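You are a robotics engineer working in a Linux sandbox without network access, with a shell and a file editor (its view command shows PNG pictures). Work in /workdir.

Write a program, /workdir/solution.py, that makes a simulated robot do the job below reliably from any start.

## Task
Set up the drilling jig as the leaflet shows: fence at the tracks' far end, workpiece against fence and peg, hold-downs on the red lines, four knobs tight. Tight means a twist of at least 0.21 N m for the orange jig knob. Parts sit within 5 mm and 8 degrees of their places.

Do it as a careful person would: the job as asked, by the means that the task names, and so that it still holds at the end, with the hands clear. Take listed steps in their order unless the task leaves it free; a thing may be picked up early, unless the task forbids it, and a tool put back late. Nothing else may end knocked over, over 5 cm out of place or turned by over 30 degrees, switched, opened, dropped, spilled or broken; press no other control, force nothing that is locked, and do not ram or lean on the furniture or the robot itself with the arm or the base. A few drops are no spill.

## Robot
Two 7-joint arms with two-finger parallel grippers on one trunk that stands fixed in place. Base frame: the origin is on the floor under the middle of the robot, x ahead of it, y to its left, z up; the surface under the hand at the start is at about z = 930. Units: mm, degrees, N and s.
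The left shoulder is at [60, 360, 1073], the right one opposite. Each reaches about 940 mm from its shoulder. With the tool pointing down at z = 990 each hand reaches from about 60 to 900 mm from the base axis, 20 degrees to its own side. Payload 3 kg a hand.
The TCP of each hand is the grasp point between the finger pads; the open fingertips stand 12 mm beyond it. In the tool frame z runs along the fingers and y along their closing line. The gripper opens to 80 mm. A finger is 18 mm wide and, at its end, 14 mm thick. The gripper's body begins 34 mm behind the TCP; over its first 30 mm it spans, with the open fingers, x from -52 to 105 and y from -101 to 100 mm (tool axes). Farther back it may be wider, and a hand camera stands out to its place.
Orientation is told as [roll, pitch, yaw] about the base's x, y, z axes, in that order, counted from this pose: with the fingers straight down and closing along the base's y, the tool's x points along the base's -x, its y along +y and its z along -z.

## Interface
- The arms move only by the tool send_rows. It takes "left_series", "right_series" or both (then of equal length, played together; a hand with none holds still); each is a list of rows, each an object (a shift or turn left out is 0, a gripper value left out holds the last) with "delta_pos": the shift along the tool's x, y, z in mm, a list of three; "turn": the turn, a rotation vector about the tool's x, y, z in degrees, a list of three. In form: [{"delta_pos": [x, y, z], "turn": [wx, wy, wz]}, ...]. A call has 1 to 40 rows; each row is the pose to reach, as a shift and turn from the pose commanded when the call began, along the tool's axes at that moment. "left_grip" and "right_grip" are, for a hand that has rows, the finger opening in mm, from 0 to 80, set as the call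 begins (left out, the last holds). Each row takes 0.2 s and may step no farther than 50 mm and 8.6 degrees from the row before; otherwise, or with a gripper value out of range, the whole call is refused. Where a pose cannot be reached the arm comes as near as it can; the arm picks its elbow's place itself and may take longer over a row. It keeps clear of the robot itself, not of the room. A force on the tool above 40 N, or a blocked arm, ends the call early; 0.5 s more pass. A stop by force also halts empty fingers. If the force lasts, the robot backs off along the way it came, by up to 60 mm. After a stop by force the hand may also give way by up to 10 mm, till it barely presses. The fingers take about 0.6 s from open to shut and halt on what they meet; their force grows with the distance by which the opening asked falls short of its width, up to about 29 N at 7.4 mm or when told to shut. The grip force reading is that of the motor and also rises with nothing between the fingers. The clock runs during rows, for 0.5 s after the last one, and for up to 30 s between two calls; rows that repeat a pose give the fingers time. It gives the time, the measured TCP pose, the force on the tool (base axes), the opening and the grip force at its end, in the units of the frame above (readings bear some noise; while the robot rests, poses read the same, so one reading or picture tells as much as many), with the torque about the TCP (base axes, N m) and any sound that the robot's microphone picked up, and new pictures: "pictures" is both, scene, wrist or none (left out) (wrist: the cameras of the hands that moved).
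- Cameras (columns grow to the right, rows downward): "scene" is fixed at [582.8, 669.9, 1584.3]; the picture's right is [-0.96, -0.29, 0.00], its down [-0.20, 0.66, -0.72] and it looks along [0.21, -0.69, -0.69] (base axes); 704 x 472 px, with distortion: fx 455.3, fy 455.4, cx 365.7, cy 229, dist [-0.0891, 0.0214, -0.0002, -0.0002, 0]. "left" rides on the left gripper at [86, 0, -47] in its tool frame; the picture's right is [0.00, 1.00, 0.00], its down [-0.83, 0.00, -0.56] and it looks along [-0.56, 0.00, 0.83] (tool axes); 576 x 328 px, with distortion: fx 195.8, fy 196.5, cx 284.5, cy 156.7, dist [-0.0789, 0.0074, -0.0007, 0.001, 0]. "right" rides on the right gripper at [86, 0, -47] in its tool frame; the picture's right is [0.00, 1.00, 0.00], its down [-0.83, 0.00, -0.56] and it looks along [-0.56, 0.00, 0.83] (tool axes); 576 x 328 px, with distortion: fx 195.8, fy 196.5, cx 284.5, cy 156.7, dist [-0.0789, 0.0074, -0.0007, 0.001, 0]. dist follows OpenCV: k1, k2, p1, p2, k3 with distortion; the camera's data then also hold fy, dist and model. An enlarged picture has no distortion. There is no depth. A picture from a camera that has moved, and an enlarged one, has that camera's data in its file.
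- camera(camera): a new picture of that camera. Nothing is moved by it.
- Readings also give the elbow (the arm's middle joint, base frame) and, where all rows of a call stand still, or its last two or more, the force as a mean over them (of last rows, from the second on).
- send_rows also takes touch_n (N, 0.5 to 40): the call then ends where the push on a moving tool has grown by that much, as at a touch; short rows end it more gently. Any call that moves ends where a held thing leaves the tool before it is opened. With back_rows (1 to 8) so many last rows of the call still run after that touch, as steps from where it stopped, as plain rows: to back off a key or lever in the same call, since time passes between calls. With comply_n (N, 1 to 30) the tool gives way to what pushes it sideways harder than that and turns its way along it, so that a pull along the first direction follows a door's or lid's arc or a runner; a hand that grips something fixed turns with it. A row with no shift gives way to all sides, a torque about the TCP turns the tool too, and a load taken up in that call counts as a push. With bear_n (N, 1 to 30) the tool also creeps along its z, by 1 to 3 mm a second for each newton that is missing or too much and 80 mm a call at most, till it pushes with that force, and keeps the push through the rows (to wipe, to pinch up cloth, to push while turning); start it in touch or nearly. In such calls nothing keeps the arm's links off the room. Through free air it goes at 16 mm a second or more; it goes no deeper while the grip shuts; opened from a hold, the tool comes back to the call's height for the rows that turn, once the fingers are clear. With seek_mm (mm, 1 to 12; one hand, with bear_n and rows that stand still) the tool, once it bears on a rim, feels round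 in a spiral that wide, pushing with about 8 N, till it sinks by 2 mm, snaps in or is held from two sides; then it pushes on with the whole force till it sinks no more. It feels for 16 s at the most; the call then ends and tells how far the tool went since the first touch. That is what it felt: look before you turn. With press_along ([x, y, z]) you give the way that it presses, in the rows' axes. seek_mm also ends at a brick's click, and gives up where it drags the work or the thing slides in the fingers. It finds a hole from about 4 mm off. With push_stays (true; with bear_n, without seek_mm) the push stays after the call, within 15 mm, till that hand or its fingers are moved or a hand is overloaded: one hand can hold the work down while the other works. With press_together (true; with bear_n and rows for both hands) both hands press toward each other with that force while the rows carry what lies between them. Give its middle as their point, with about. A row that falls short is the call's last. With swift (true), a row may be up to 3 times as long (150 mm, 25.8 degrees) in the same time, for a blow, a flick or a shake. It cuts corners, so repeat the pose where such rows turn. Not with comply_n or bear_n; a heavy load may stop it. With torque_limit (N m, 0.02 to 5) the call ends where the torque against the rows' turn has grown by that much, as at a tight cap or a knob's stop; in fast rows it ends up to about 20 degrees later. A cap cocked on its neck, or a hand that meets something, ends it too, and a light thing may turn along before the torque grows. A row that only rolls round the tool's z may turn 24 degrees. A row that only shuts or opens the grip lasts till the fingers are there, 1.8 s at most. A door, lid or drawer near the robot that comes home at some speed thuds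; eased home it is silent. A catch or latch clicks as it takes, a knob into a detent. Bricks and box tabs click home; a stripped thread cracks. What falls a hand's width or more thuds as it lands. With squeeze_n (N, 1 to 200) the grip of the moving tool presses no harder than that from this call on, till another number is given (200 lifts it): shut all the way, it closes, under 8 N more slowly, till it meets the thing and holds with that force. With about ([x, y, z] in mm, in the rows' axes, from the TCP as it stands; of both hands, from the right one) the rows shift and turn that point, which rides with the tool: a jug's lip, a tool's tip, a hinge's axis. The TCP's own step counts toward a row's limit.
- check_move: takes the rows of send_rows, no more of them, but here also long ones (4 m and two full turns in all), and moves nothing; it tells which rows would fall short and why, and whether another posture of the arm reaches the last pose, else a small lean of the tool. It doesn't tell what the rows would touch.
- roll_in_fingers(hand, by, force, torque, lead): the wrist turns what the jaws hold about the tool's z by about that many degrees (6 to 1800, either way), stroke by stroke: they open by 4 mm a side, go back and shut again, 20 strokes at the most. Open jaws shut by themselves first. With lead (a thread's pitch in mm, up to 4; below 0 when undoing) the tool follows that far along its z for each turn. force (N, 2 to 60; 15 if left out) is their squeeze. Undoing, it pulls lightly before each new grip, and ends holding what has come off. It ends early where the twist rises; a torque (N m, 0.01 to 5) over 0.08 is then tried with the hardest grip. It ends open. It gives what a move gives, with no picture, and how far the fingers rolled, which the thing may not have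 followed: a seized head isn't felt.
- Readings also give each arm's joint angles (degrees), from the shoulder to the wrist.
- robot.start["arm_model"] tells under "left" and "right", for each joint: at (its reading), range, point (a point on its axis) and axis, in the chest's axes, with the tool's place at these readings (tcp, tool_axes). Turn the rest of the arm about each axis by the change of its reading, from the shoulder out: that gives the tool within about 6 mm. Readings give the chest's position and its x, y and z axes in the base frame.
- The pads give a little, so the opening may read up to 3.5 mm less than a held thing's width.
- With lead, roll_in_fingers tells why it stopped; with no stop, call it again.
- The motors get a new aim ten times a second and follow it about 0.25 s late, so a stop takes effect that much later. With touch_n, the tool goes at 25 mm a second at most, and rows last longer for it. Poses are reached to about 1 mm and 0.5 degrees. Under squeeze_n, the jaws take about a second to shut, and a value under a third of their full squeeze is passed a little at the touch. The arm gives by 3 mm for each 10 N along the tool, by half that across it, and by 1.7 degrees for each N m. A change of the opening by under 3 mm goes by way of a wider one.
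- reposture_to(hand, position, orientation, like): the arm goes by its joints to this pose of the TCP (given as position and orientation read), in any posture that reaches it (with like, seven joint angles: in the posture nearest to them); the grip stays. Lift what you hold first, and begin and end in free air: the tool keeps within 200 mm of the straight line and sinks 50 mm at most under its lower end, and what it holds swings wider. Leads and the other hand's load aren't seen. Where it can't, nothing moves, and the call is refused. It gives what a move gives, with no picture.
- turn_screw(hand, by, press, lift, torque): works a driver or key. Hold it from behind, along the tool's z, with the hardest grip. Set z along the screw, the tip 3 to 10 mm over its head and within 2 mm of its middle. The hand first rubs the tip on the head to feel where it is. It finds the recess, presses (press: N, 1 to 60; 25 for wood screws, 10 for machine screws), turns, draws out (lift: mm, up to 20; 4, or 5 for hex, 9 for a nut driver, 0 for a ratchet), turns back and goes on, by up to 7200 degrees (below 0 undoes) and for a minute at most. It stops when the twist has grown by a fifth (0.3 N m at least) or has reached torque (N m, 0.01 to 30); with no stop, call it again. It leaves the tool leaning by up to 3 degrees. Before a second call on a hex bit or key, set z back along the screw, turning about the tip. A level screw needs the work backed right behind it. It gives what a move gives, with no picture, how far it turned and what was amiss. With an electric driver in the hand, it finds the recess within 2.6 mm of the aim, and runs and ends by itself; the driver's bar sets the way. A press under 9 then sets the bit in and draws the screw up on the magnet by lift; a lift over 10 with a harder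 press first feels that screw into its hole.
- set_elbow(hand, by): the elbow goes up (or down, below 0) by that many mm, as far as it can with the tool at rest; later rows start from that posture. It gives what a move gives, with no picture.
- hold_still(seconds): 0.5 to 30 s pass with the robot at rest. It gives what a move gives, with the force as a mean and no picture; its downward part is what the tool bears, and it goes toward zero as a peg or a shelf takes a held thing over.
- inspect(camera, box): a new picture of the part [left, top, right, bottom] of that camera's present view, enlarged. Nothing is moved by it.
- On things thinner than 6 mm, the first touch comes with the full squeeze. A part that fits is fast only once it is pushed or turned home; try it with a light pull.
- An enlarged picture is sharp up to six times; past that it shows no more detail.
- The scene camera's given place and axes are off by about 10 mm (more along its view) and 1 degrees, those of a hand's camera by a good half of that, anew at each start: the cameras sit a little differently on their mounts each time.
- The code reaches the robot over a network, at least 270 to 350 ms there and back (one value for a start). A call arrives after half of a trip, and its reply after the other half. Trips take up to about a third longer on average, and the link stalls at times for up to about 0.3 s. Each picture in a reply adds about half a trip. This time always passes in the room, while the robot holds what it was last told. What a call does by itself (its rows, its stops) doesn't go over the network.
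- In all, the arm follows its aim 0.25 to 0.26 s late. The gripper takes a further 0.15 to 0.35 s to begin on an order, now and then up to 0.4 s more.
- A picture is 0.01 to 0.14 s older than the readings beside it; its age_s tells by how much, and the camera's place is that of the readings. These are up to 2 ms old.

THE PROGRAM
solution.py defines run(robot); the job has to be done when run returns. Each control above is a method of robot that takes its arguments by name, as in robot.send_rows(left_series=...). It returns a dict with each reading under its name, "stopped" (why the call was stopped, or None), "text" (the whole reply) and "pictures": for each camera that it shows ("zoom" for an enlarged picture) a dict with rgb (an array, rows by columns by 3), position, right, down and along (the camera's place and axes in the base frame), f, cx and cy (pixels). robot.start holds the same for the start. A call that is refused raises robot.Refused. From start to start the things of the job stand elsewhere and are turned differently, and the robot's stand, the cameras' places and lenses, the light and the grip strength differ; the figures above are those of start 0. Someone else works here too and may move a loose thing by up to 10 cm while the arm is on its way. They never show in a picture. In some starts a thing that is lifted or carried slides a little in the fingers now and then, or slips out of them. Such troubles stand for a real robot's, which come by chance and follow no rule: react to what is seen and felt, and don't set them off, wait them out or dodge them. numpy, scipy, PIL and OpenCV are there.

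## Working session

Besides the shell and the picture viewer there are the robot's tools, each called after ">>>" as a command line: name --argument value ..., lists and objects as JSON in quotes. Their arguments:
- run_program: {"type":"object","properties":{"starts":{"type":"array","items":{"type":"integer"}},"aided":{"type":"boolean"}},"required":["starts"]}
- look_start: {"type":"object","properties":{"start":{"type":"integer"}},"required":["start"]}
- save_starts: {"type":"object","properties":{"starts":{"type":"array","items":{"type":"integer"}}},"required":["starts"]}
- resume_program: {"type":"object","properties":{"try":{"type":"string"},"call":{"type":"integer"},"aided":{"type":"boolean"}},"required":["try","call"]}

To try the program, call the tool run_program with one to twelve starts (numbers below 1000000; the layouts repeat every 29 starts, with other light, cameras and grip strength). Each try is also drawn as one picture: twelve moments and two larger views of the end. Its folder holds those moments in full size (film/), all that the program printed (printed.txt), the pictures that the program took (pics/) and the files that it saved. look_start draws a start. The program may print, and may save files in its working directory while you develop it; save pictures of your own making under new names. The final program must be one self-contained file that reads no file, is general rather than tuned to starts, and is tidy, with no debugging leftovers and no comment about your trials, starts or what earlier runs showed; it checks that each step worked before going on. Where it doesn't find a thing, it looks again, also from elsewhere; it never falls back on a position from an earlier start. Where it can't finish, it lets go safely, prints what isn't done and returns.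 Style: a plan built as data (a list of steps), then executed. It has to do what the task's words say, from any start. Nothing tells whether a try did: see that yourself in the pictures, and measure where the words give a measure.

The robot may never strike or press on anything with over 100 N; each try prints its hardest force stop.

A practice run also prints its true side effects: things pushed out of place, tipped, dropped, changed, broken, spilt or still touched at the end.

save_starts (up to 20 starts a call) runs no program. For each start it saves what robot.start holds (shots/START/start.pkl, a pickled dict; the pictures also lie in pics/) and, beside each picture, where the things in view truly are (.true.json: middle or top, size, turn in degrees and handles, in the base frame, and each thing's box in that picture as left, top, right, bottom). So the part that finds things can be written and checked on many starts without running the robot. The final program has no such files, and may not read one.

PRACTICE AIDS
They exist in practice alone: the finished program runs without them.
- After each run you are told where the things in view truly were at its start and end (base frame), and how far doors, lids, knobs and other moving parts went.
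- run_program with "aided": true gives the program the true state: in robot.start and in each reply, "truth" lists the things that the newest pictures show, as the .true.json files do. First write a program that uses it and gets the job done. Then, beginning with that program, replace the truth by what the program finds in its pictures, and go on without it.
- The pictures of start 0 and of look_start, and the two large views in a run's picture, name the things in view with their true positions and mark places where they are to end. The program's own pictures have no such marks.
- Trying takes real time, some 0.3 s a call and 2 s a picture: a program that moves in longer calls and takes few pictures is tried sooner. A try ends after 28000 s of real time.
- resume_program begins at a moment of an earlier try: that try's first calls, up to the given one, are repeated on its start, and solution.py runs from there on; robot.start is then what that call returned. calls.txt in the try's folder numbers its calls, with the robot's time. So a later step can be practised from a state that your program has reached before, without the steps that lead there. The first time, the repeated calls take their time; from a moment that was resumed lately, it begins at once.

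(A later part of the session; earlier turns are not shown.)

```bash
cd /workdir; python3 - <<'E'
import json
for i in range(29):
    th={}
    for c in ('scene','left','right'):
        for t in json.load(open(f'/workdir/shots/{i}/pics/000_{c}.true.json'))['things']:
            th[(t['name'],tuple(t['centre']))]=t
    T=[t for t in th.values() if t['name']=='drill table'][0]
    print('---',i,'table',T['centre'],T['yaw'])
    for n in ('track bolt','orange jig knob','hold-down arm','stop peg','walnut jig fence','cherry workpiece'):
        print('   ',n[:12].ljust(12),' '.join('(%d,%d,%d y%d t%d)'%(t['centre'][0]-T['centre'][0],t['centre'][1]-T['centre'][1],t['centre'][2],t['yaw'],t['tilt']) for t in th.values() if t['name']==n))
    o=[(t['name'],t['centre'],t['size']) for t in th.values() if t['name'] not in ('track bolt','orange jig knob','hold-down arm','stop peg','walnut jig fence','cherry workpiece','drill table','jig parts board')]
    if o: print(o)
E
```

```text
--- 0 table [710.0, -10.0, 960.0] -90.0
    track bolt   (-60,395,955 y-16 t0) (159,344,967 y39 t0) (-138,280,967 y-109 t0) (145,45,967 y-89 t0)
    orange jig k (-148,-278,953 y174 t0) (-125,-442,941 y25 t0) (-52,-310,953 y-105 t0) (24,-411,941 y99 t0)
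    hold-down ar (-166,-374,942 y-41 t90) (117,-266,949 y-166 t16)
    stop peg     (59,359,964 y142 t0)
    walnut jig f (5,207,958 y0 t0)
    cherry workp (-40,-224,952 y-24 t0)
--- 1 table [710.0, -60.0, 960.0] -90.0
    track bolt   (-180,183,955 y-22 t0) (-118,417,955 y155 t0) (-29,418,937 y89 t98) (-188,295,955 y-10 t0)
    orange jig k (-203,-236,941 y-170 t180) (-170,-366,941 y168 t0) (-88,-314,953 y-111 t0) (-20,-350,953 y-180 t0)
    hold-down ar (-44,-428,937 y39 t16) (81,-265,949 y-126 t16)
    stop peg     (190,300,964 y117 t0)
    walnut jig f (5,207,958 y0 t0)
    cherry workp (-55,-209,952 y0 t0)
--- 2 table [710.0, -60.0, 960.0] -90.0
    track bolt   (132,278,967 y16 t0) (-154,390,955 y60 t0) (-191,151,955 y-96 t0) (51,367,967 y-146 t0)
    orange jig k (-95,-285,953 y-180 t0) (-160,-392,941 y-124 t0) (44,-325,953 y-144 t0) (-27,-445,941 y-80 t0)
    hold-down ar (-176,-277,943 y166 t6) (130,-316,949 y92 t16)
    stop peg     (140,317,964 y-126 t0)
    walnut jig f (50,217,958 y179 t0)
    cherry workp (-55,-209,952 y0 t0)
--- 3 table [710.0, 90.0, 960.0] -90.0
    track bolt   (-38,256,967 y78 t0) (69,403,955 y-111 t0) (20,422,955 y-46 t0) (-131,308,967 y-51 t0)
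    orange jig k (-176,-290,945 y-70 t90) (-173,-401,941 y17 t0) (-20,-285,953 y-180 t0) (-7,-422,941 y-57 t0)
    hold-down ar (-100,-422,937 y-124 t16) (125,-357,949 y142 t16)
    stop peg     (100,346,964 y169 t0)
    walnut jig f (5,207,958 y0 t0)
    cherry workp (-55,-209,952 y0 t0)
[('long cardboard box', [740.0, -630.0, 1030.0], [760.0, 180.0, 200.0])]
--- 4 table [710.0, 40.0, 960.0] -90.0
    track bolt   (92,399,955 y11 t0) (-72,260,967 y111 t0) (178,264,967 y99 t0) (196,206,967 y127 t0)
    orange jig k (-95,-285,953 y180 t0) (-73,-358,953 y3 t0) (68,-234,953 y-27 t0) (34,-336,953 y161 t0)
    hold-down ar (-183,-137,942 y-74 t90) (-125,-421,937 y-122 t16)
    stop peg     (132,285,964 y93 t0)
    walnut jig f (5,207,958 y0 t0)
    cherry workp (-55,-209,952 y0 t0)
--- 5 table [760.0, -10.0, 960.0] -90.0
    track bolt   (-28,419,955 y170 t0) (-162,131,955 y-17 t0) (-181,236,955 y10 t0) (-188,308,955 y10 t0)
    orange jig k (-111,-288,953 y-6 t0) (-197,-284,941 y154 t180) (-47,-271,953 y-174 t0) (30,-326,953 y-123 t0)
    hold-down ar (15,-427,937 y-64 t16) (-167,-196,943 y117 t6)
    stop peg     (48,260,964 y147 t0)
    walnut jig f (5,207,958 y0 t0)
    cherry workp (-55,-209,952 y0 t0)
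--- 6 table [710.0, 40.0, 960.0] -90.0
    track bolt   (-7,425,938 y-6 t101) (-52,396,955 y8 t0) (194,193,967 y53 t0) (199,147,967 y39 t0)
    orange jig k (-82,-268,953 y-2 t0) (-118,-346,953 y48 t0) (55,-292,953 y1 t0) (66,-362,953 y158 t0)
    hold-down ar (-180,-114,937 y91 t16) (146,-327,949 y72 t16)
    stop peg     (148,352,964 y-125 t0)
    walnut jig f (5,207,958 y0 t0)
    cherry workp (-55,-209,952 y0 t0)
--- 7 table [710.0, 40.0, 960.0] -90.0
    track bolt   (-187,305,955 y-115 t0) (133,337,967 y135 t0) (-166,67,955 y106 t0) (-121,282,967 y-34 t0)
    orange jig k (-175,-247,941 y103 t0) (-121,-314,953 y150 t0) (2,-298,953 y73 t0) (-62,-408,941 y-87 t0)
    hold-down ar (100,-226,958 y-128 t0) (75,-420,937 y153 t16)
    stop peg     (179,322,964 y39 t0)
    walnut jig f (5,207,958 y0 t0)
    cherry workp (-55,-209,952 y0 t0)
--- 8 table [710.0, 40.0, 960.0] -90.0
    track bolt   (5,355,967 y85 t0) (82,336,967 y-76 t0) (151,38,967 y-108 t0) (-38,393,955 y22 t0)
    orange jig k (-201,-290,941 y175 t180) (-87,-393,941 y82 t0) (-43,-275,953 y-44 t0) (26,-416,941 y36 t0)
    hold-down ar (55,-224,955 y109 t34) (140,-241,958 y-90 t0)
    stop peg     (83,394,952 y167 t0)
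    walnut jig f (15,231,958 y1 t0)
    cherry workp (-55,-209,952 y0 t0)
--- 9 table [710.0, -10.0, 960.0] -90.0
    track bolt   (61,393,955 y23 t0) (-130,299,967 y103 t0) (112,368,967 y-98 t0) (166,295,967 y167 t0)
    orange jig k (-95,-319,953 y-28 t0) (-99,-449,941 y14 t0) (34,-300,953 y-5 t0) (-40,-426,941 y-158 t0)
    hold-down ar (80,-241,958 y-90 t0) (22,-408,937 y-16 t16)
    stop peg     (54,268,964 y-129 t0)
    walnut jig f (25,200,958 y5 t0)
    cherry workp (-55,-209,952 y0 t0)
--- 10 table [710.0, 40.0, 960.0] -90.0
    track bolt   (-197,12,937 y-6 t98) (68,342,967 y22 t0) (-148,337,967 y124 t0) (-97,420,955 y-53 t0)
    orange jig k (-95,-285,953 y-180 t0) (-164,-311,945 y79 t90) (-42,-274,953 y9 t0) (-46,-435,941 y-91 t0)
    hold-down ar (111,-383,950 y-144 t90) (70,-300,949 y21 t16)
    stop peg     (167,269,964 y-27 t0)
    walnut jig f (5,207,958 y0 t0)
    cherry workp (-55,-209,952 y0 t0)
[('long cardboard box', [740.0, -680.0, 1030.0], [760.0, 180.0, 200.0])]
--- 11 table [710.0, 90.0, 960.0] -90.0
    track bolt   (-147,348,967 y-50 t0) (-161,64,955 y-177 t0) (140,362,967 y-130 t0) (194,277,967 y83 t0)
    orange jig k (-95,-285,953 y180 t0) (-95,-350,953 y180 t0) (7,-285,953 y-119 t0) (65,-317,953 y-84 t0)
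    hold-down ar (70,-210,958 y-118 t0) (76,-388,943 y-78 t6)
    stop peg     (94,348,964 y-128 t0)
    walnut jig f (2,248,958 y163 t0)
    cherry workp (-55,-209,952 y0 t0)
--- 12 table [710.0, 40.0, 960.0] -90.0
    track bolt   (-34,316,967 y-23 t0) (-23,431,955 y156 t0) (-185,253,955 y-55 t0) (134,326,967 y135 t0)
    orange jig k (-173,-293,941 y-131 t0) (-138,-432,941 y-148 t0) (-2,-285,953 y-111 t0) (-43,-363,953 y70 t0)
    hold-down ar (106,-212,958 y-74 t0) (81,-404,942 y8 t90)
    stop peg     (113,367,964 y-171 t0)
    walnut jig f (5,207,958 y0 t0)
    cherry workp (-55,-209,952 y0 t0)
--- 13 table [710.0, 40.0, 960.0] -90.0
    track bolt   (34,252,967 y100 t0) (134,355,967 y-37 t0) (164,260,967 y-66 t0) (-181,376,955 y-135 t0)
    orange jig k (-122,-285,953 y-117 t0) (-90,-443,941 y-149 t0) (-30,-325,953 y128 t0) (29,-425,941 y147 t0)
    hold-down ar (100,-191,958 y156 t0) (121,-353,949 y-163 t16)
    stop peg     (177,333,964 y103 t0)
    walnut jig f (47,190,958 y1 t0)
    cherry workp (-55,-209,952 y0 t0)
--- 14 table [710.0, 40.0, 960.0] -90.0
    track bolt   (-31,416,955 y-45 t0) (-166,126,955 y-96 t0) (-100,388,955 y77 t0) (-195,356,937 y-171 t98)
    orange jig k (-95,-285,953 y180 t0) (-155,-388,945 y179 t90) (26,-321,953 y-12 t0) (-56,-432,941 y14 t0)
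    hold-down ar (16,-411,943 y-95 t6) (140,-241,958 y-90 t0)
    stop peg     (135,369,964 y-79 t0)
    walnut jig f (-27,210,958 y-6 t0)
    cherry workp (-55,-209,952 y0 t0)
--- 15 table [710.0, 40.0, 960.0] -90.0
    track bolt   (-134,335,967 y-4 t0) (-180,6,955 y161 t0) (-177,254,955 y94 t0) (-47,285,967 y-156 t0)
    orange jig k (-172,-250,941 y-104 t0) (-181,-366,941 y11 t0) (5,-298,953 y88 t0) (-25,-408,941 y77 t0)
    hold-down ar (157,-253,949 y-134 t16) (70,-402,942 y-174 t90)
    stop peg     (15,405,938 y10 t90)
    walnut jig f (5,207,958 y0 t0)
    cherry workp (-55,-209,952 y0 t0)
--- 16 table [760.0, 90.0, 960.0] -90.0
    track bolt   (-94,421,938 y3 t101) (-147,11,967 y44 t0) (177,268,967 y145 t0) (-184,339,955 y57 t0)
    orange jig k (-147,-323,953 y109 t0) (-95,-350,953 y-180 t0) (43,-327,953 y125 t0) (-20,-350,953 y-180 t0)
    hold-down ar (-33,-425,937 y150 t16) (83,-250,949 y0 t16)
    stop peg     (106,338,964 y-23 t0)
    walnut jig f (5,207,958 y0 t0)
    cherry workp (-55,-209,952 y0 t0)
--- 17 table [710.0, 40.0, 960.0] -90.0
    track bolt   (70,372,967 y14 t0) (27,294,967 y-164 t0) (-8,428,955 y-47 t0) (-166,300,955 y151 t0)
    orange jig k (-176,-301,941 y-12 t0) (-110,-405,941 y81 t0) (-66,-297,953 y102 t0) (32,-324,953 y-170 t0)
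    hold-down ar (101,-375,943 y-124 t6) (110,-266,949 y95 t16)
    stop peg     (144,323,964 y178 t0)
    walnut jig f (5,207,958 y0 t0)
    cherry workp (-55,-209,952 y0 t0)
--- 18 table [710.0, 40.0, 960.0] -90.0
    track bolt   (164,338,967 y-90 t0) (-178,294,955 y104 t0) (-167,95,955 y139 t0) (192,279,967 y78 t0)
    orange jig k (-95,-285,953 y180 t0) (-75,-361,953 y67 t0) (-20,-285,953 y180 t0) (63,-392,941 y162 t0)
    hold-down ar (47,-271,949 y-8 t16) (144,-313,949 y-70 t16)
    stop peg     (111,348,964 y-156 t0)
    walnut jig f (-35,212,958 y-177 t0)
    cherry workp (-55,-209,952 y0 t0)
--- 19 table [710.0, 40.0, 960.0] -90.0
    track bolt   (87,394,955 y107 t0) (-166,240,955 y-104 t0) (30,302,967 y-104 t0) (184,221,967 y-150 t0)
    orange jig k (-187,-226,941 y-22 t0) (-176,-349,941 y-145 t0) (-10,-276,953 y41 t0) (-94,-387,943 y5 t11)
    hold-down ar (50,-345,948 y87 t18) (127,-271,949 y-113 t16)
    stop peg     (59,341,964 y59 t0)
    walnut jig f (5,207,958 y0 t0)
    cherry workp (-55,-209,952 y0 t0)
--- 20 table [710.0, -60.0, 960.0] -90.0
    track bolt   (-176,24,955 y50 t0) (24,426,955 y-146 t0) (174,105,967 y-4 t0) (-59,259,967 y-104 t0)
    orange jig k (-191,-268,941 y105 t0) (-186,-379,941 y-85 t0) (0,-290,953 y97 t0) (-97,-345,953 y45 t0)
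    hold-down ar (77,-288,949 y-1 t16) (-73,-421,937 y-88 t16)
    stop peg     (177,273,964 y114 t0)
    walnut jig f (5,207,958 y0 t0)
    cherry workp (-55,-209,952 y0 t0)
--- 21 table [710.0, 40.0, 960.0] -90.0
    track bolt   (55,401,955 y159 t0) (49,290,967 y144 t0) (-164,398,955 y58 t0) (-104,350,967 y92 t0)
    orange jig k (-95,-285,953 y180 t0) (-111,-425,941 y-24 t0) (41,-323,953 y14 t0) (-23,-421,941 y-107 t0)
    hold-down ar (109,-223,958 y-134 t0) (-160,-314,943 y-129 t6)
    stop peg     (120,320,964 y-170 t0)
    walnut jig f (5,207,958 y0 t0)
    cherry workp (-55,-209,952 y0 t0)
--- 22 table [760.0, 90.0, 960.0] -90.0
    track bolt   (29,412,955 y-175 t0) (40,275,967 y-39 t0) (-177,97,955 y-128 t0) (-26,423,955 y-158 t0)
    orange jig k (-95,-285,953 y180 t0) (-73,-358,953 y53 t0) (65,-320,953 y154 t0) (-45,-436,941 y158 t0)
    hold-down ar (-142,-372,944 y106 t25) (156,-356,949 y-152 t16)
    stop peg     (185,325,964 y5 t0)
    walnut jig f (5,207,958 y0 t0)
    cherry workp (-55,-209,952 y0 t0)
--- 23 table [710.0, -10.0, 960.0] -90.0
    track bolt   (23,389,955 y-147 t0) (-188,107,937 y9 t98) (173,272,967 y47 t0) (-195,260,937 y179 t98)
    orange jig k (-132,-273,953 y178 t0) (-73,-314,953 y-115 t0) (8,-289,953 y128 t0) (4,-357,953 y59 t0)
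    hold-down ar (-32,-420,937 y-47 t16) (113,-297,949 y55 t16)
    stop peg     (62,410,938 y9 t90)
    walnut jig f (5,207,958 y0 t0)
    cherry workp (-55,-209,952 y0 t0)
--- 24 table [710.0, -10.0, 960.0] -90.0
    track bolt   (-31,306,967 y-29 t0) (-176,199,955 y-99 t0) (-24,369,967 y-34 t0) (142,333,967 y168 t0)
    orange jig k (-95,-285,953 y180 t0) (-76,-399,941 y73 t0) (-24,-308,953 y146 t0) (56,-398,941 y136 t0)
    hold-down ar (-106,-345,949 y1 t16) (67,-281,949 y141 t16)
    stop peg     (70,365,964 y-164 t0)
    walnut jig f (5,207,958 y0 t0)
    cherry workp (-55,-209,952 y0 t0)
--- 25 table [710.0, 40.0, 960.0] -90.0
    track bolt   (126,293,967 y16 t0) (48,322,967 y-94 t0) (146,-29,967 y-180 t0) (31,269,967 y154 t0)
    orange jig k (-198,-309,941 y-68 t180) (-81,-362,953 y-123 t0) (-20,-285,953 y180 t0) (-26,-450,941 y100 t0)
    hold-down ar (-120,-444,937 y12 t16) (27,-358,943 y-72 t6)
    stop peg     (154,339,964 y-9 t0)
    walnut jig f (5,207,958 y0 t0)
    cherry workp (-55,-209,952 y0 t0)
--- 26 table [710.0, 40.0, 960.0] -90.0
    track bolt   (170,287,967 y-59 t0) (128,366,967 y122 t0) (196,110,967 y-47 t0) (-140,277,967 y75 t0)
    orange jig k (-168,-302,941 y101 t0) (-140,-409,941 y11 t180) (-35,-324,953 y-145 t0) (-59,-399,941 y-92 t0)
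    hold-down ar (129,-275,949 y-30 t16) (82,-381,943 y-165 t6)
    stop peg     (45,369,964 y-30 t0)
    walnut jig f (-13,218,958 y-176 t0)
    cherry workp (-55,-209,952 y0 t0)
--- 27 table [760.0, -10.0, 960.0] -90.0
    track bolt   (-144,307,967 y41 t0) (-178,129,955 y-144 t0) (-121,417,938 y0 t101) (152,55,967 y39 t0)
    orange jig k (-95,-285,953 y-180 t0) (-94,-406,945 y-11 t90) (9,-282,953 y-81 t0) (86,-398,941 y90 t0)
    hold-down ar (-176,-367,942 y93 t90) (104,-331,949 y-21 t16)
    stop peg     (69,396,952 y-65 t0)
    walnut jig f (5,207,958 y0 t0)
    cherry workp (-55,-209,952 y0 t0)
--- 28 table [710.0, 40.0, 960.0] -90.0
    track bolt   (35,308,967 y104 t0) (51,360,967 y-67 t0) (-46,420,938 y-2 t101) (-190,351,938 y-91 t101)
    orange jig k (-187,-261,941 y-138 t0) (-122,-335,953 y82 t0) (-20,-285,953 y180 t0) (-20,-350,953 y180 t0)
    hold-down ar (-67,-463,937 y85 t16) (-182,-387,937 y95 t16)
    stop peg     (69,402,952 y166 t0)
    walnut jig f (5,207,958 y0 t0)
    cherry workp (-55,-209,952 y0 t0)
```

```bash
mkdir -p /workdir/dev; cd /workdir; cat > dev/lib0.py <<'E'
import numpy as np, cv2, pickle, time
from scipy.spatial.transform import Rotation as Rot
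from PIL import Image
R0=np.diag([-1.,1,-1])
def ori(r=0,p=0,y=0): return Rot.from_euler('xyz',[r,p,y],degrees=True).as_matrix()@R0
class Arm:
    def __init__(s,robot,name):
        s.robot=robot; s.n=name
        s.p=np.array(robot.start[name+'_position'],float); s.R=ori(*robot.start[name+'_orientation'])
    def rows(s,p,R,step=45,ang=8):
        d=s.R.T@(np.array(p,float)-s.p); w=Rot.from_matrix(s.R.T@R).as_rotvec(degrees=True)
        n=max(1,int(np.ceil(max(np.linalg.norm(d)/step,np.linalg.norm(w)/ang))))
        return [dict(delta_pos=list(d*k/n),turn=list(w*k/n)) for k in range(1,n+1)]
    def go(s,p,R=None,grip=None,step=45,**kw):
        R=s.R if R is None else R
        a={s.n+'_series':s.rows(p,R,step)}
        if grip is not None: a[s.n+'_grip']=grip
        r=s.robot.send_rows(**a,**kw)
        s.p=np.array(p,float); s.R=R
        if r['stopped']:
            print('STOP',r['text'])
            s.p=np.array(r[s.n+'_position'],float); s.R=ori(*r[s.n+'_orientation'])
        return r
def save(pic,name):
    Image.fromarray(pic['rgb']).save(name+'.png'); pickle.dump(pic,open(name+'.pkl','wb'))
E
cat dev/lib0.py > solution.py; cat >> solution.py <<'E'
def run(robot):
    L=Arm(robot,'left'); Rr=Arm(robot,'right')
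    for i,b in enumerate([(120,40,340,280),(120,100,240,220),(200,40,320,160),(180,160,300,280),(230,100,350,220)]):
        r=robot.inspect(camera='scene',box=list(b)); print(r['text']); save(r['pictures']['zoom'],f'z_scene{i}')
    r=L.go([760,-10,1180],ori(0,-30,0)); print(r['text'])
    r=robot.camera(camera='left'); print(r['text']); save(r['pictures']['left'],'l0')
    for i,b in enumerate([(140,20,430,240),(150,30,290,130),(280,30,420,130),(150,110,290,210),(280,110,420,210)]):
        r=robot.inspect(camera='left',box=list(b)); save(r['pictures']['zoom'],f'z_left{i}'); print({k:v for k,v in r['pictures']['zoom'].items() if k!='rgb'},r['pictures']['zoom']['rgb'].shape, r.get('clock'))
E
```

```text
(no output)
```

>>> run_program --starts '[0]'

```text
start 0: the program ran to its end; ended at 9 s after 12 calls; force stops 0; side effects: none; picture: runs/003_start0/film.png
truly, at the start (base frame, mm): stop peg middle [769.0, 349.0, 964.0], turned 142.0 degrees; walnut jig fence middle [715.0, 197.0, 958.0], turned 0.0 degrees; cherry workpiece middle [670.0, -234.0, 952.0], turned -24.0 degrees; hold-down arm middle [544.0, -384.0, 942.0], turned -41.0 degrees; hold-down arm middle [827.0, -276.0, 949.0], turned -166.0 degrees; track bolt middle [650.0, 385.0, 955.0], turned -16.0 degrees; track bolt middle [869.0, 334.0, 967.0], turned 39.0 degrees; track bolt middle [572.0, 270.0, 967.0], turned -109.0 degrees; track bolt middle [855.0, 35.0, 967.0], turned -89.0 degrees; orange jig knob middle [562.0, -288.0, 953.0], turned 174.0 degrees; orange jig knob middle [585.0, -452.0, 941.0], turned 25.0 degrees; orange jig knob middle [658.0, -320.0, 953.0], turned -105.0 degrees; orange jig knob middle [734.0, -421.0, 941.0], turned 99.0 degrees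; drill table middle [710.0, -10.0, 960.0], turned -90.0 degrees; jig parts board middle [740.0, -10.0, 946.0], turned -90.0 degrees
truly, at the end (base frame, mm): stop peg middle [769.0, 349.0, 964.0], turned 142.0 degrees; walnut jig fence middle [715.0, 197.0, 958.0], turned 0.0 degrees; cherry workpiece middle [670.0, -234.0, 952.0], turned -24.0 degrees; hold-down arm middle [544.0, -384.0, 942.0], turned -41.0 degrees; hold-down arm middle [827.0, -276.0, 949.0], turned -166.0 degrees; track bolt middle [650.0, 385.0, 955.0], turned -16.0 degrees; track bolt middle [869.0, 334.0, 967.0], turned 39.0 degrees; track bolt middle [572.0, 270.0, 967.0], turned -109.0 degrees; track bolt middle [855.0, 35.0, 967.0], turned -89.0 degrees; orange jig knob middle [562.0, -288.0, 953.0], turned 174.0 degrees; orange jig knob middle [585.0, -452.0, 941.0], turned 25.0 degrees; orange jig knob middle [658.0, -320.0, 953.0], turned -105.0 degrees; orange jig knob middle [734.0, -421.0, 941.0], turned 99.0 degrees; drill table middle [710.0, -10.0, 960.0], turned -90.0 degrees; jig parts board middle [740.0, -10.0, 946.0], turned -90.0 degrees; leaflet middle [1048.0, 9.0, 1063.0], turned -92.0 degrees
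1.90 times; it has an f, cx and cy of its own
3.82 times; it has an f, cx and cy of its own
3.80 times; it has an f, cx and cy of its own
3.88 times; it has an f, cx and cy of its own
3.89 times; it has an f, cx and cy of its own
clock: 5.4
left_position: [757.9, -11.2, 1179.3]
left_orientation: [0.3, -29.7, -0.2]
left_force: [-0.4, 0.3, 0.4]
left_moment: [-0.01, -0.01, 0.02]
left_finger_gap: 80.1
left_grip_force: 0.0
left_joint angles: [21.4, 30.9, 13.6, 68.5, -26.4, 57.8, 41.1]
left_elbow: [269.1, 257.0, 1304.1]
right_position: [559.7, -269.7, 1244.3]
right_orientation: [0.0, 0.0, 0.0]
right_force: [0.2, -0.1, 0.7]
right_moment: [-0.01, -0.02, 0.04]
right_finger_gap: 79.9
right_grip_force: 0.0
right_joint angles: [5.7, -9.3, 4.1, 103.6, 0.7, 85.6, 9.7]
right_elbow: [90.9, -353.6, 1398.8]
left joints allow a turn about the tool's z of: [260.0, -80.0]
chest position: [-0.2, 0.1, 1072.9]
chest axes: [[1.0, 0.0, 0.0002], [0.0, 1.0, -0.0002], [-0.0002, 0.0002, 1.0]]
taken
{'position': array([ 660.2,  -11.5, 1177.5]), 'right': array([0.002 , 1.    , 0.0036]), 'down': array([ 0.4366, -0.0042,  0.8996]), 'along': array([ 8.996e-01, -3.000e-04, -4.366e-01]), 'f': 269.0, 'cx': 288.0, 'cy': 204.5, 'age_s': 0.02} (326, 576, 3) None
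{'position': array([ 660.1,  -11.6, 1177.5]), 'right': array([0.002 , 1.    , 0.0035]), 'down': array([ 0.4367, -0.0041,  0.8996]), 'along': array([ 8.996e-01, -3.000e-04, -4.367e-01]), 'f': 583.2, 'cx': 496.3, 'cy': 405.6, 'age_s': 0.047} (326, 576, 3) None
{'position': array([ 660.1,  -11.6, 1177.6]), 'right': array([0.002 , 1.    , 0.0036]), 'down': array([ 0.4367, -0.0041,  0.8996]), 'along': array([ 8.996e-01, -3.000e-04, -4.367e-01]), 'f': 585.5, 'cx': 77.3, 'cy': 405.9, 'age_s': 0.041} (326, 576, 3) None
{'position': array([ 660.1,  -11.6, 1177.6]), 'right': array([0.002 , 1.    , 0.0036]), 'down': array([ 0.4367, -0.0041,  0.8996]), 'along': array([ 8.996e-01, -3.000e-04, -4.367e-01]), 'f': 611.8, 'cx': 499.7, 'cy': 151.9, 'age_s': 0.035} (326, 576, 3) None
{'position': array([ 660.1,  -11.5, 1177.5]), 'right': array([0.002 , 1.    , 0.0036]), 'down': array([ 0.4367, -0.0041,  0.8996]), 'along': array([ 8.996e-01, -3.000e-04, -4.367e-01]), 'f': 614.4, 'cx': 72.9, 'cy': 151.9, 'age_s': 0.019} (326, 576, 3) None
```

```bash
cd /workdir; ls -R runs/003_start0; cat runs/003_start0/calls.txt; cd runs/003_start0; python3 -c "
from PIL import Image
import numpy as np,glob
f=lambda n:np.array(Image.open(glob.glob('**/'+n+'.png',recursive=True)[0]))[:326]
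Image.fromarray(np.vstack([np.hstack([f('l0'),f('z_left0')]),np.hstack([f('z_left1'),f('z_left2')]),np.hstack([f('z_left3'),f('z_left4')])])[::-1,::-1]).save('/workdir/pics/a.png')
"
```

```text
runs/003_start0:
calls.txt
film
film.png
l0.pkl
l0.png
pics
printed.txt
solution.py
z_left0.pkl
z_left0.png
z_left1.pkl
z_left1.png
z_left2.pkl
z_left2.png
z_left3.pkl
z_left3.png
z_left4.pkl
z_left4.png
z_scene0.pkl
z_scene0.png
z_scene1.pkl
z_scene1.png
z_scene2.pkl
z_scene2.png
z_scene3.pkl
z_scene3.png
z_scene4.pkl
z_scene4.png

runs/003_start0/film:
00_0s.png
01_0s.png
02_0s.png
03_5s.png
04_5s.png
05_5s.png
06_5s.png
07_5s.png
08_5s.png
09_9s.png
10_9s.png
11_9s.png

runs/003_start0/pics:
000_left.json
000_left.png
000_right.json
000_right.png
000_scene.json
000_scene.png
001_zoom.json
001_zoom.png
002_zoom.json
002_zoom.png
003_zoom.json
003_zoom.png
004_zoom.json
004_zoom.png
005_zoom.json
005_zoom.png
008_left.json
008_left.png
009_zoom.json
009_zoom.png
010_zoom.json
010_zoom.png
011_zoom.json
011_zoom.png
012_zoom.json
012_zoom.png
013_zoom.json
013_zoom.png
1 0.2 s inspect
2 0.9 s inspect
3 1.5 s inspect
4 2.1 s inspect
5 2.7 s inspect
6 5.4 s send_rows
7 5.8 s camera
8 6.3 s inspect
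9 6.9 s inspect
10 7.4 s inspect
11 8.0 s inspect
12 8.5 s inspect
```

View /workdir/pics/a.png

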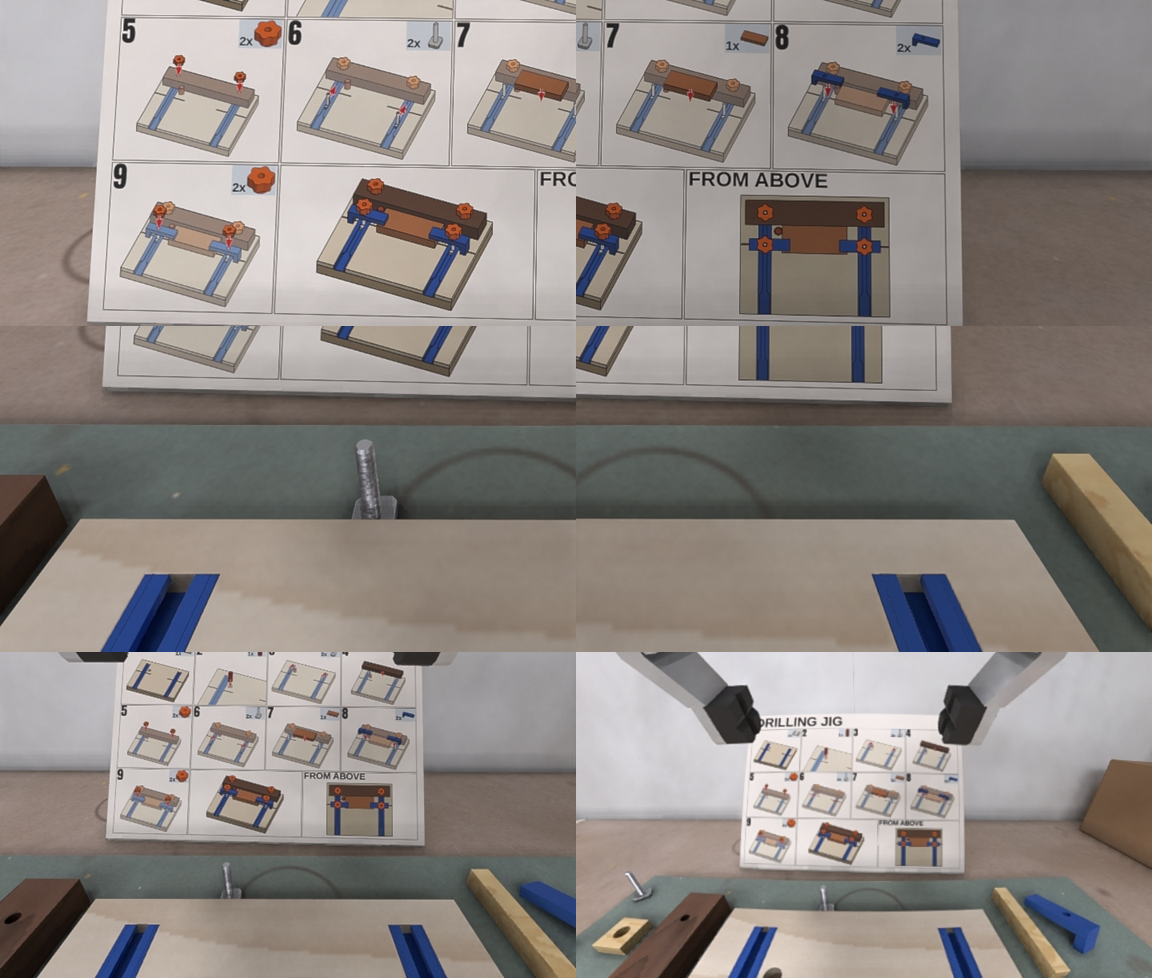

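```bash
cd /workdir; cat >> dev/lib0.py <<'E'
def project(pic,P):
    d=np.atleast_2d(P)-pic['position']; z=d@pic['along']; x=d@pic['right']/z; y=d@pic['down']/z
    if 'dist' in pic:
        k1,k2,p1,p2,k3=pic['dist']; r=x*x+y*y; f=1+k1*r+k2*r*r+k3*r**3
        x,y=x*f+2*p1*x*y+p2*(r+2*x*x), y*f+p1*(r+2*y*y)+2*p2*x*y
    return np.c_[pic['f']*x+pic['cx'],pic.get('fy',pic['f'])*y+pic['cy']]
def zoom(robot,cam,pic,P,w,name):
    u,v=project(pic,P)[0]; h=w*328/576
    r=robot.inspect(camera=cam,box=[int(u-w/2),int(v-h/2),int(u+w/2),int(v+h/2)]); save(r['pictures']['zoom'],name); print(name,r['text'])
E
cat dev/lib0.py > solution.py; cat >> solution.py <<'E'
def run(robot):
    L=Arm(robot,'left'); Rr=Arm(robot,'right')
    r=L.go([800,0,1200],ori(0,-30,0))
    pic=robot.camera(camera='left')['pictures']['left']; save(pic,'l0')
    k=0
    for v in (205,165,120):
      for u in (335,245):
        r=robot.inspect(camera='left',box=[u-55,v-31,u+55,v+31]); save(r['pictures']['zoom'],f'leaf{k}'); k+=1
    # camera straight down
    Rd=ori(0,34,0)
    def look(A,c,R=Rd):
        A.go(np.array(c)-R@[86,0,-47],R); return robot.camera(camera=A.n)['pictures'][A.n]
    pic=look(L,[710,-10,1250]); save(pic,'top')
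    zoom(robot,'left',pic,[710,-10,978],330,'t0')
    zoom(robot,'left',pic,[770,70,978],96,'t1')
    zoom(robot,'left',pic,[770,-100,978],96,'t2')
    zoom(robot,'left',pic,[610,90,978],96,'t3')
    zoom(robot,'left',pic,[610,-100,978],96,'t4')
    pic=look(L,[720,280,1250]); save(pic,'top2')
    zoom(robot,'left',pic,[720,280,950],400,'p0')
    zoom(robot,'left',pic,[800,200,974],96,'p1')
    zoom(robot,'left',pic,[780,320,960],96,'p2')
    zoom(robot,'left',pic,[650,385,950],96,'p3')
    L.go([480,90,1100],ori(0,0,0)); pic=robot.camera(camera='left')['pictures']['left']; save(pic,'front')
    zoom(robot,'left',pic,[590,90,970],96,'f0')
    zoom(robot,'left',pic,[572,270,960],96,'f1')
    L.go([487,250,1250],ori(0,0,0))
    pic=look(Rr,[680,-330,1250]); save(pic,'top3')
    zoom(robot,'right',pic,[680,-330,950],400,'r0')
    zoom(robot,'right',pic,[658,-320,950],96,'r1')
    zoom(robot,'right',pic,[544,-384,950],96,'r2')
    zoom(robot,'right',pic,[827,-276,950],96,'r3')
    zoom(robot,'right',pic,[670,-234,950],150,'r4')
E
cat > dev/mont.py <<'E'
import sys,numpy as np
from PIL import Image
# usage: mont.py out cols [r] files
out,cols=sys.argv[1],int(sys.argv[2]); fs=sys.argv[3:]; rot=fs[0]=='r'
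if rot: fs=fs[1:]
ims=[Image.open(f).convert('RGB') for f in fs]
if rot: ims=[i.rotate(180) for i in ims]
w=max(i.width for i in ims); h=max(i.height for i in ims)
M=Image.new('RGB',(w*cols,h*((len(ims)+cols-1)//cols)))
for k,i in enumerate(ims): M.paste(i,(k%cols*w,k//cols*h))
M.save(out)
E
```

```text
(no output)
```

>>> run_program --starts '[0]'

```text
start 0: the program crashed; ended at 9 s after 11 calls; force stops 0; side effects: none; picture: runs/004_start0/film.png
truly, at the start (base frame, mm): stop peg middle [769.0, 349.0, 964.0], turned 142.0 degrees; walnut jig fence middle [715.0, 197.0, 958.0], turned 0.0 degrees; cherry workpiece middle [670.0, -234.0, 952.0], turned -24.0 degrees; hold-down arm middle [544.0, -384.0, 942.0], turned -41.0 degrees; hold-down arm middle [827.0, -276.0, 949.0], turned -166.0 degrees; track bolt middle [650.0, 385.0, 955.0], turned -16.0 degrees; track bolt middle [869.0, 334.0, 967.0], turned 39.0 degrees; track bolt middle [572.0, 270.0, 967.0], turned -109.0 degrees; track bolt middle [855.0, 35.0, 967.0], turned -89.0 degrees; orange jig knob middle [562.0, -288.0, 953.0], turned 174.0 degrees; orange jig knob middle [585.0, -452.0, 941.0], turned 25.0 degrees; orange jig knob middle [658.0, -320.0, 953.0], turned -105.0 degrees; orange jig knob middle [734.0, -421.0, 941.0], turned 99.0 degrees; drill table middle [710.0, -10.0, 960.0], turned -90.0 degrees; jig parts board middle [740.0, -10.0, 946.0], turned -90.0 degrees
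truly, at the end (base frame, mm): stop peg middle [769.0, 349.0, 964.0], turned 142.0 degrees; walnut jig fence middle [715.0, 197.0, 958.0], turned 0.0 degrees; cherry workpiece middle [670.0, -234.0, 952.0], turned -24.0 degrees; hold-down arm middle [544.0, -384.0, 942.0], turned -41.0 degrees; hold-down arm middle [827.0, -276.0, 949.0], turned -166.0 degrees; track bolt middle [650.0, 385.0, 955.0], turned -16.0 degrees; track bolt middle [869.0, 334.0, 967.0], turned 39.0 degrees; track bolt middle [572.0, 270.0, 967.0], turned -109.0 degrees; track bolt middle [855.0, 35.0, 967.0], turned -89.0 degrees; orange jig knob middle [562.0, -288.0, 953.0], turned 174.0 degrees; orange jig knob middle [585.0, -452.0, 941.0], turned 25.0 degrees; orange jig knob middle [658.0, -320.0, 953.0], turned -105.0 degrees; orange jig knob middle [734.0, -421.0, 941.0], turned 99.0 degrees; drill table middle [710.0, -10.0, 960.0], turned -90.0 degrees; jig parts board middle [740.0, -10.0, 946.0], turned -90.0 degrees; leaflet middle [1048.0, 9.0, 1063.0], turned -92.0 degrees
Traceback (most recent call last):
  File "solution.py", line 48, in run
    zoom(robot,'left',pic,[710,-10,978],330,'t0')
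    ~~~~^^^^^^^^^^^^^^^^^^^^^^^^^^^^^^^^^^^^^^^^^
  File "solution.py", line 34, in zoom
    r=robot.inspect(camera=cam,box=[int(u-w/2),int(v-h/2),int(u+w/2),int(v+h/2)]); save(r['pictures']['zoom'],name); print(name,r['text'])
Refused: -178 is not a number from 0 to 328
```

```bash
cd /workdir; cat runs/004_start0/printed.txt | head -30; cat runs/004_start0/pics/011_left.json;  cd runs/004_start0; python3 ../../dev/mont.py ../../pics/a.png 2 r leaf0.png leaf1.png leaf2.png leaf3.png leaf4.png leaf5.png top.png l0.png
```

```text
Traceback (most recent call last):
  File "solution.py", line 48, in run
    zoom(robot,'left',pic,[710,-10,978],330,'t0')
    ~~~~^^^^^^^^^^^^^^^^^^^^^^^^^^^^^^^^^^^^^^^^^
  File "solution.py", line 34, in zoom
    r=robot.inspect(camera=cam,box=[int(u-w/2),int(v-h/2),int(u+w/2),int(v+h/2)]); save(r['pictures']['zoom'],name); print(name,r['text'])
Refused: -178 is not a number from 0 to 328
{"position": [696.4, -1.6, 1205.2], "right": [-0.0009, 1.0, -0.0022], "down": [0.5318, 0.0023, 0.8468], "along": [0.8468, -0.0004, -0.5318], "f": 195.8, "cx": 284.5, "cy": 156.7, "fy": 196.5, "dist": [-0.0789, 0.0074, -0.0007, 0.001, 0], "model": "radial", "age_s": 0.035}
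```

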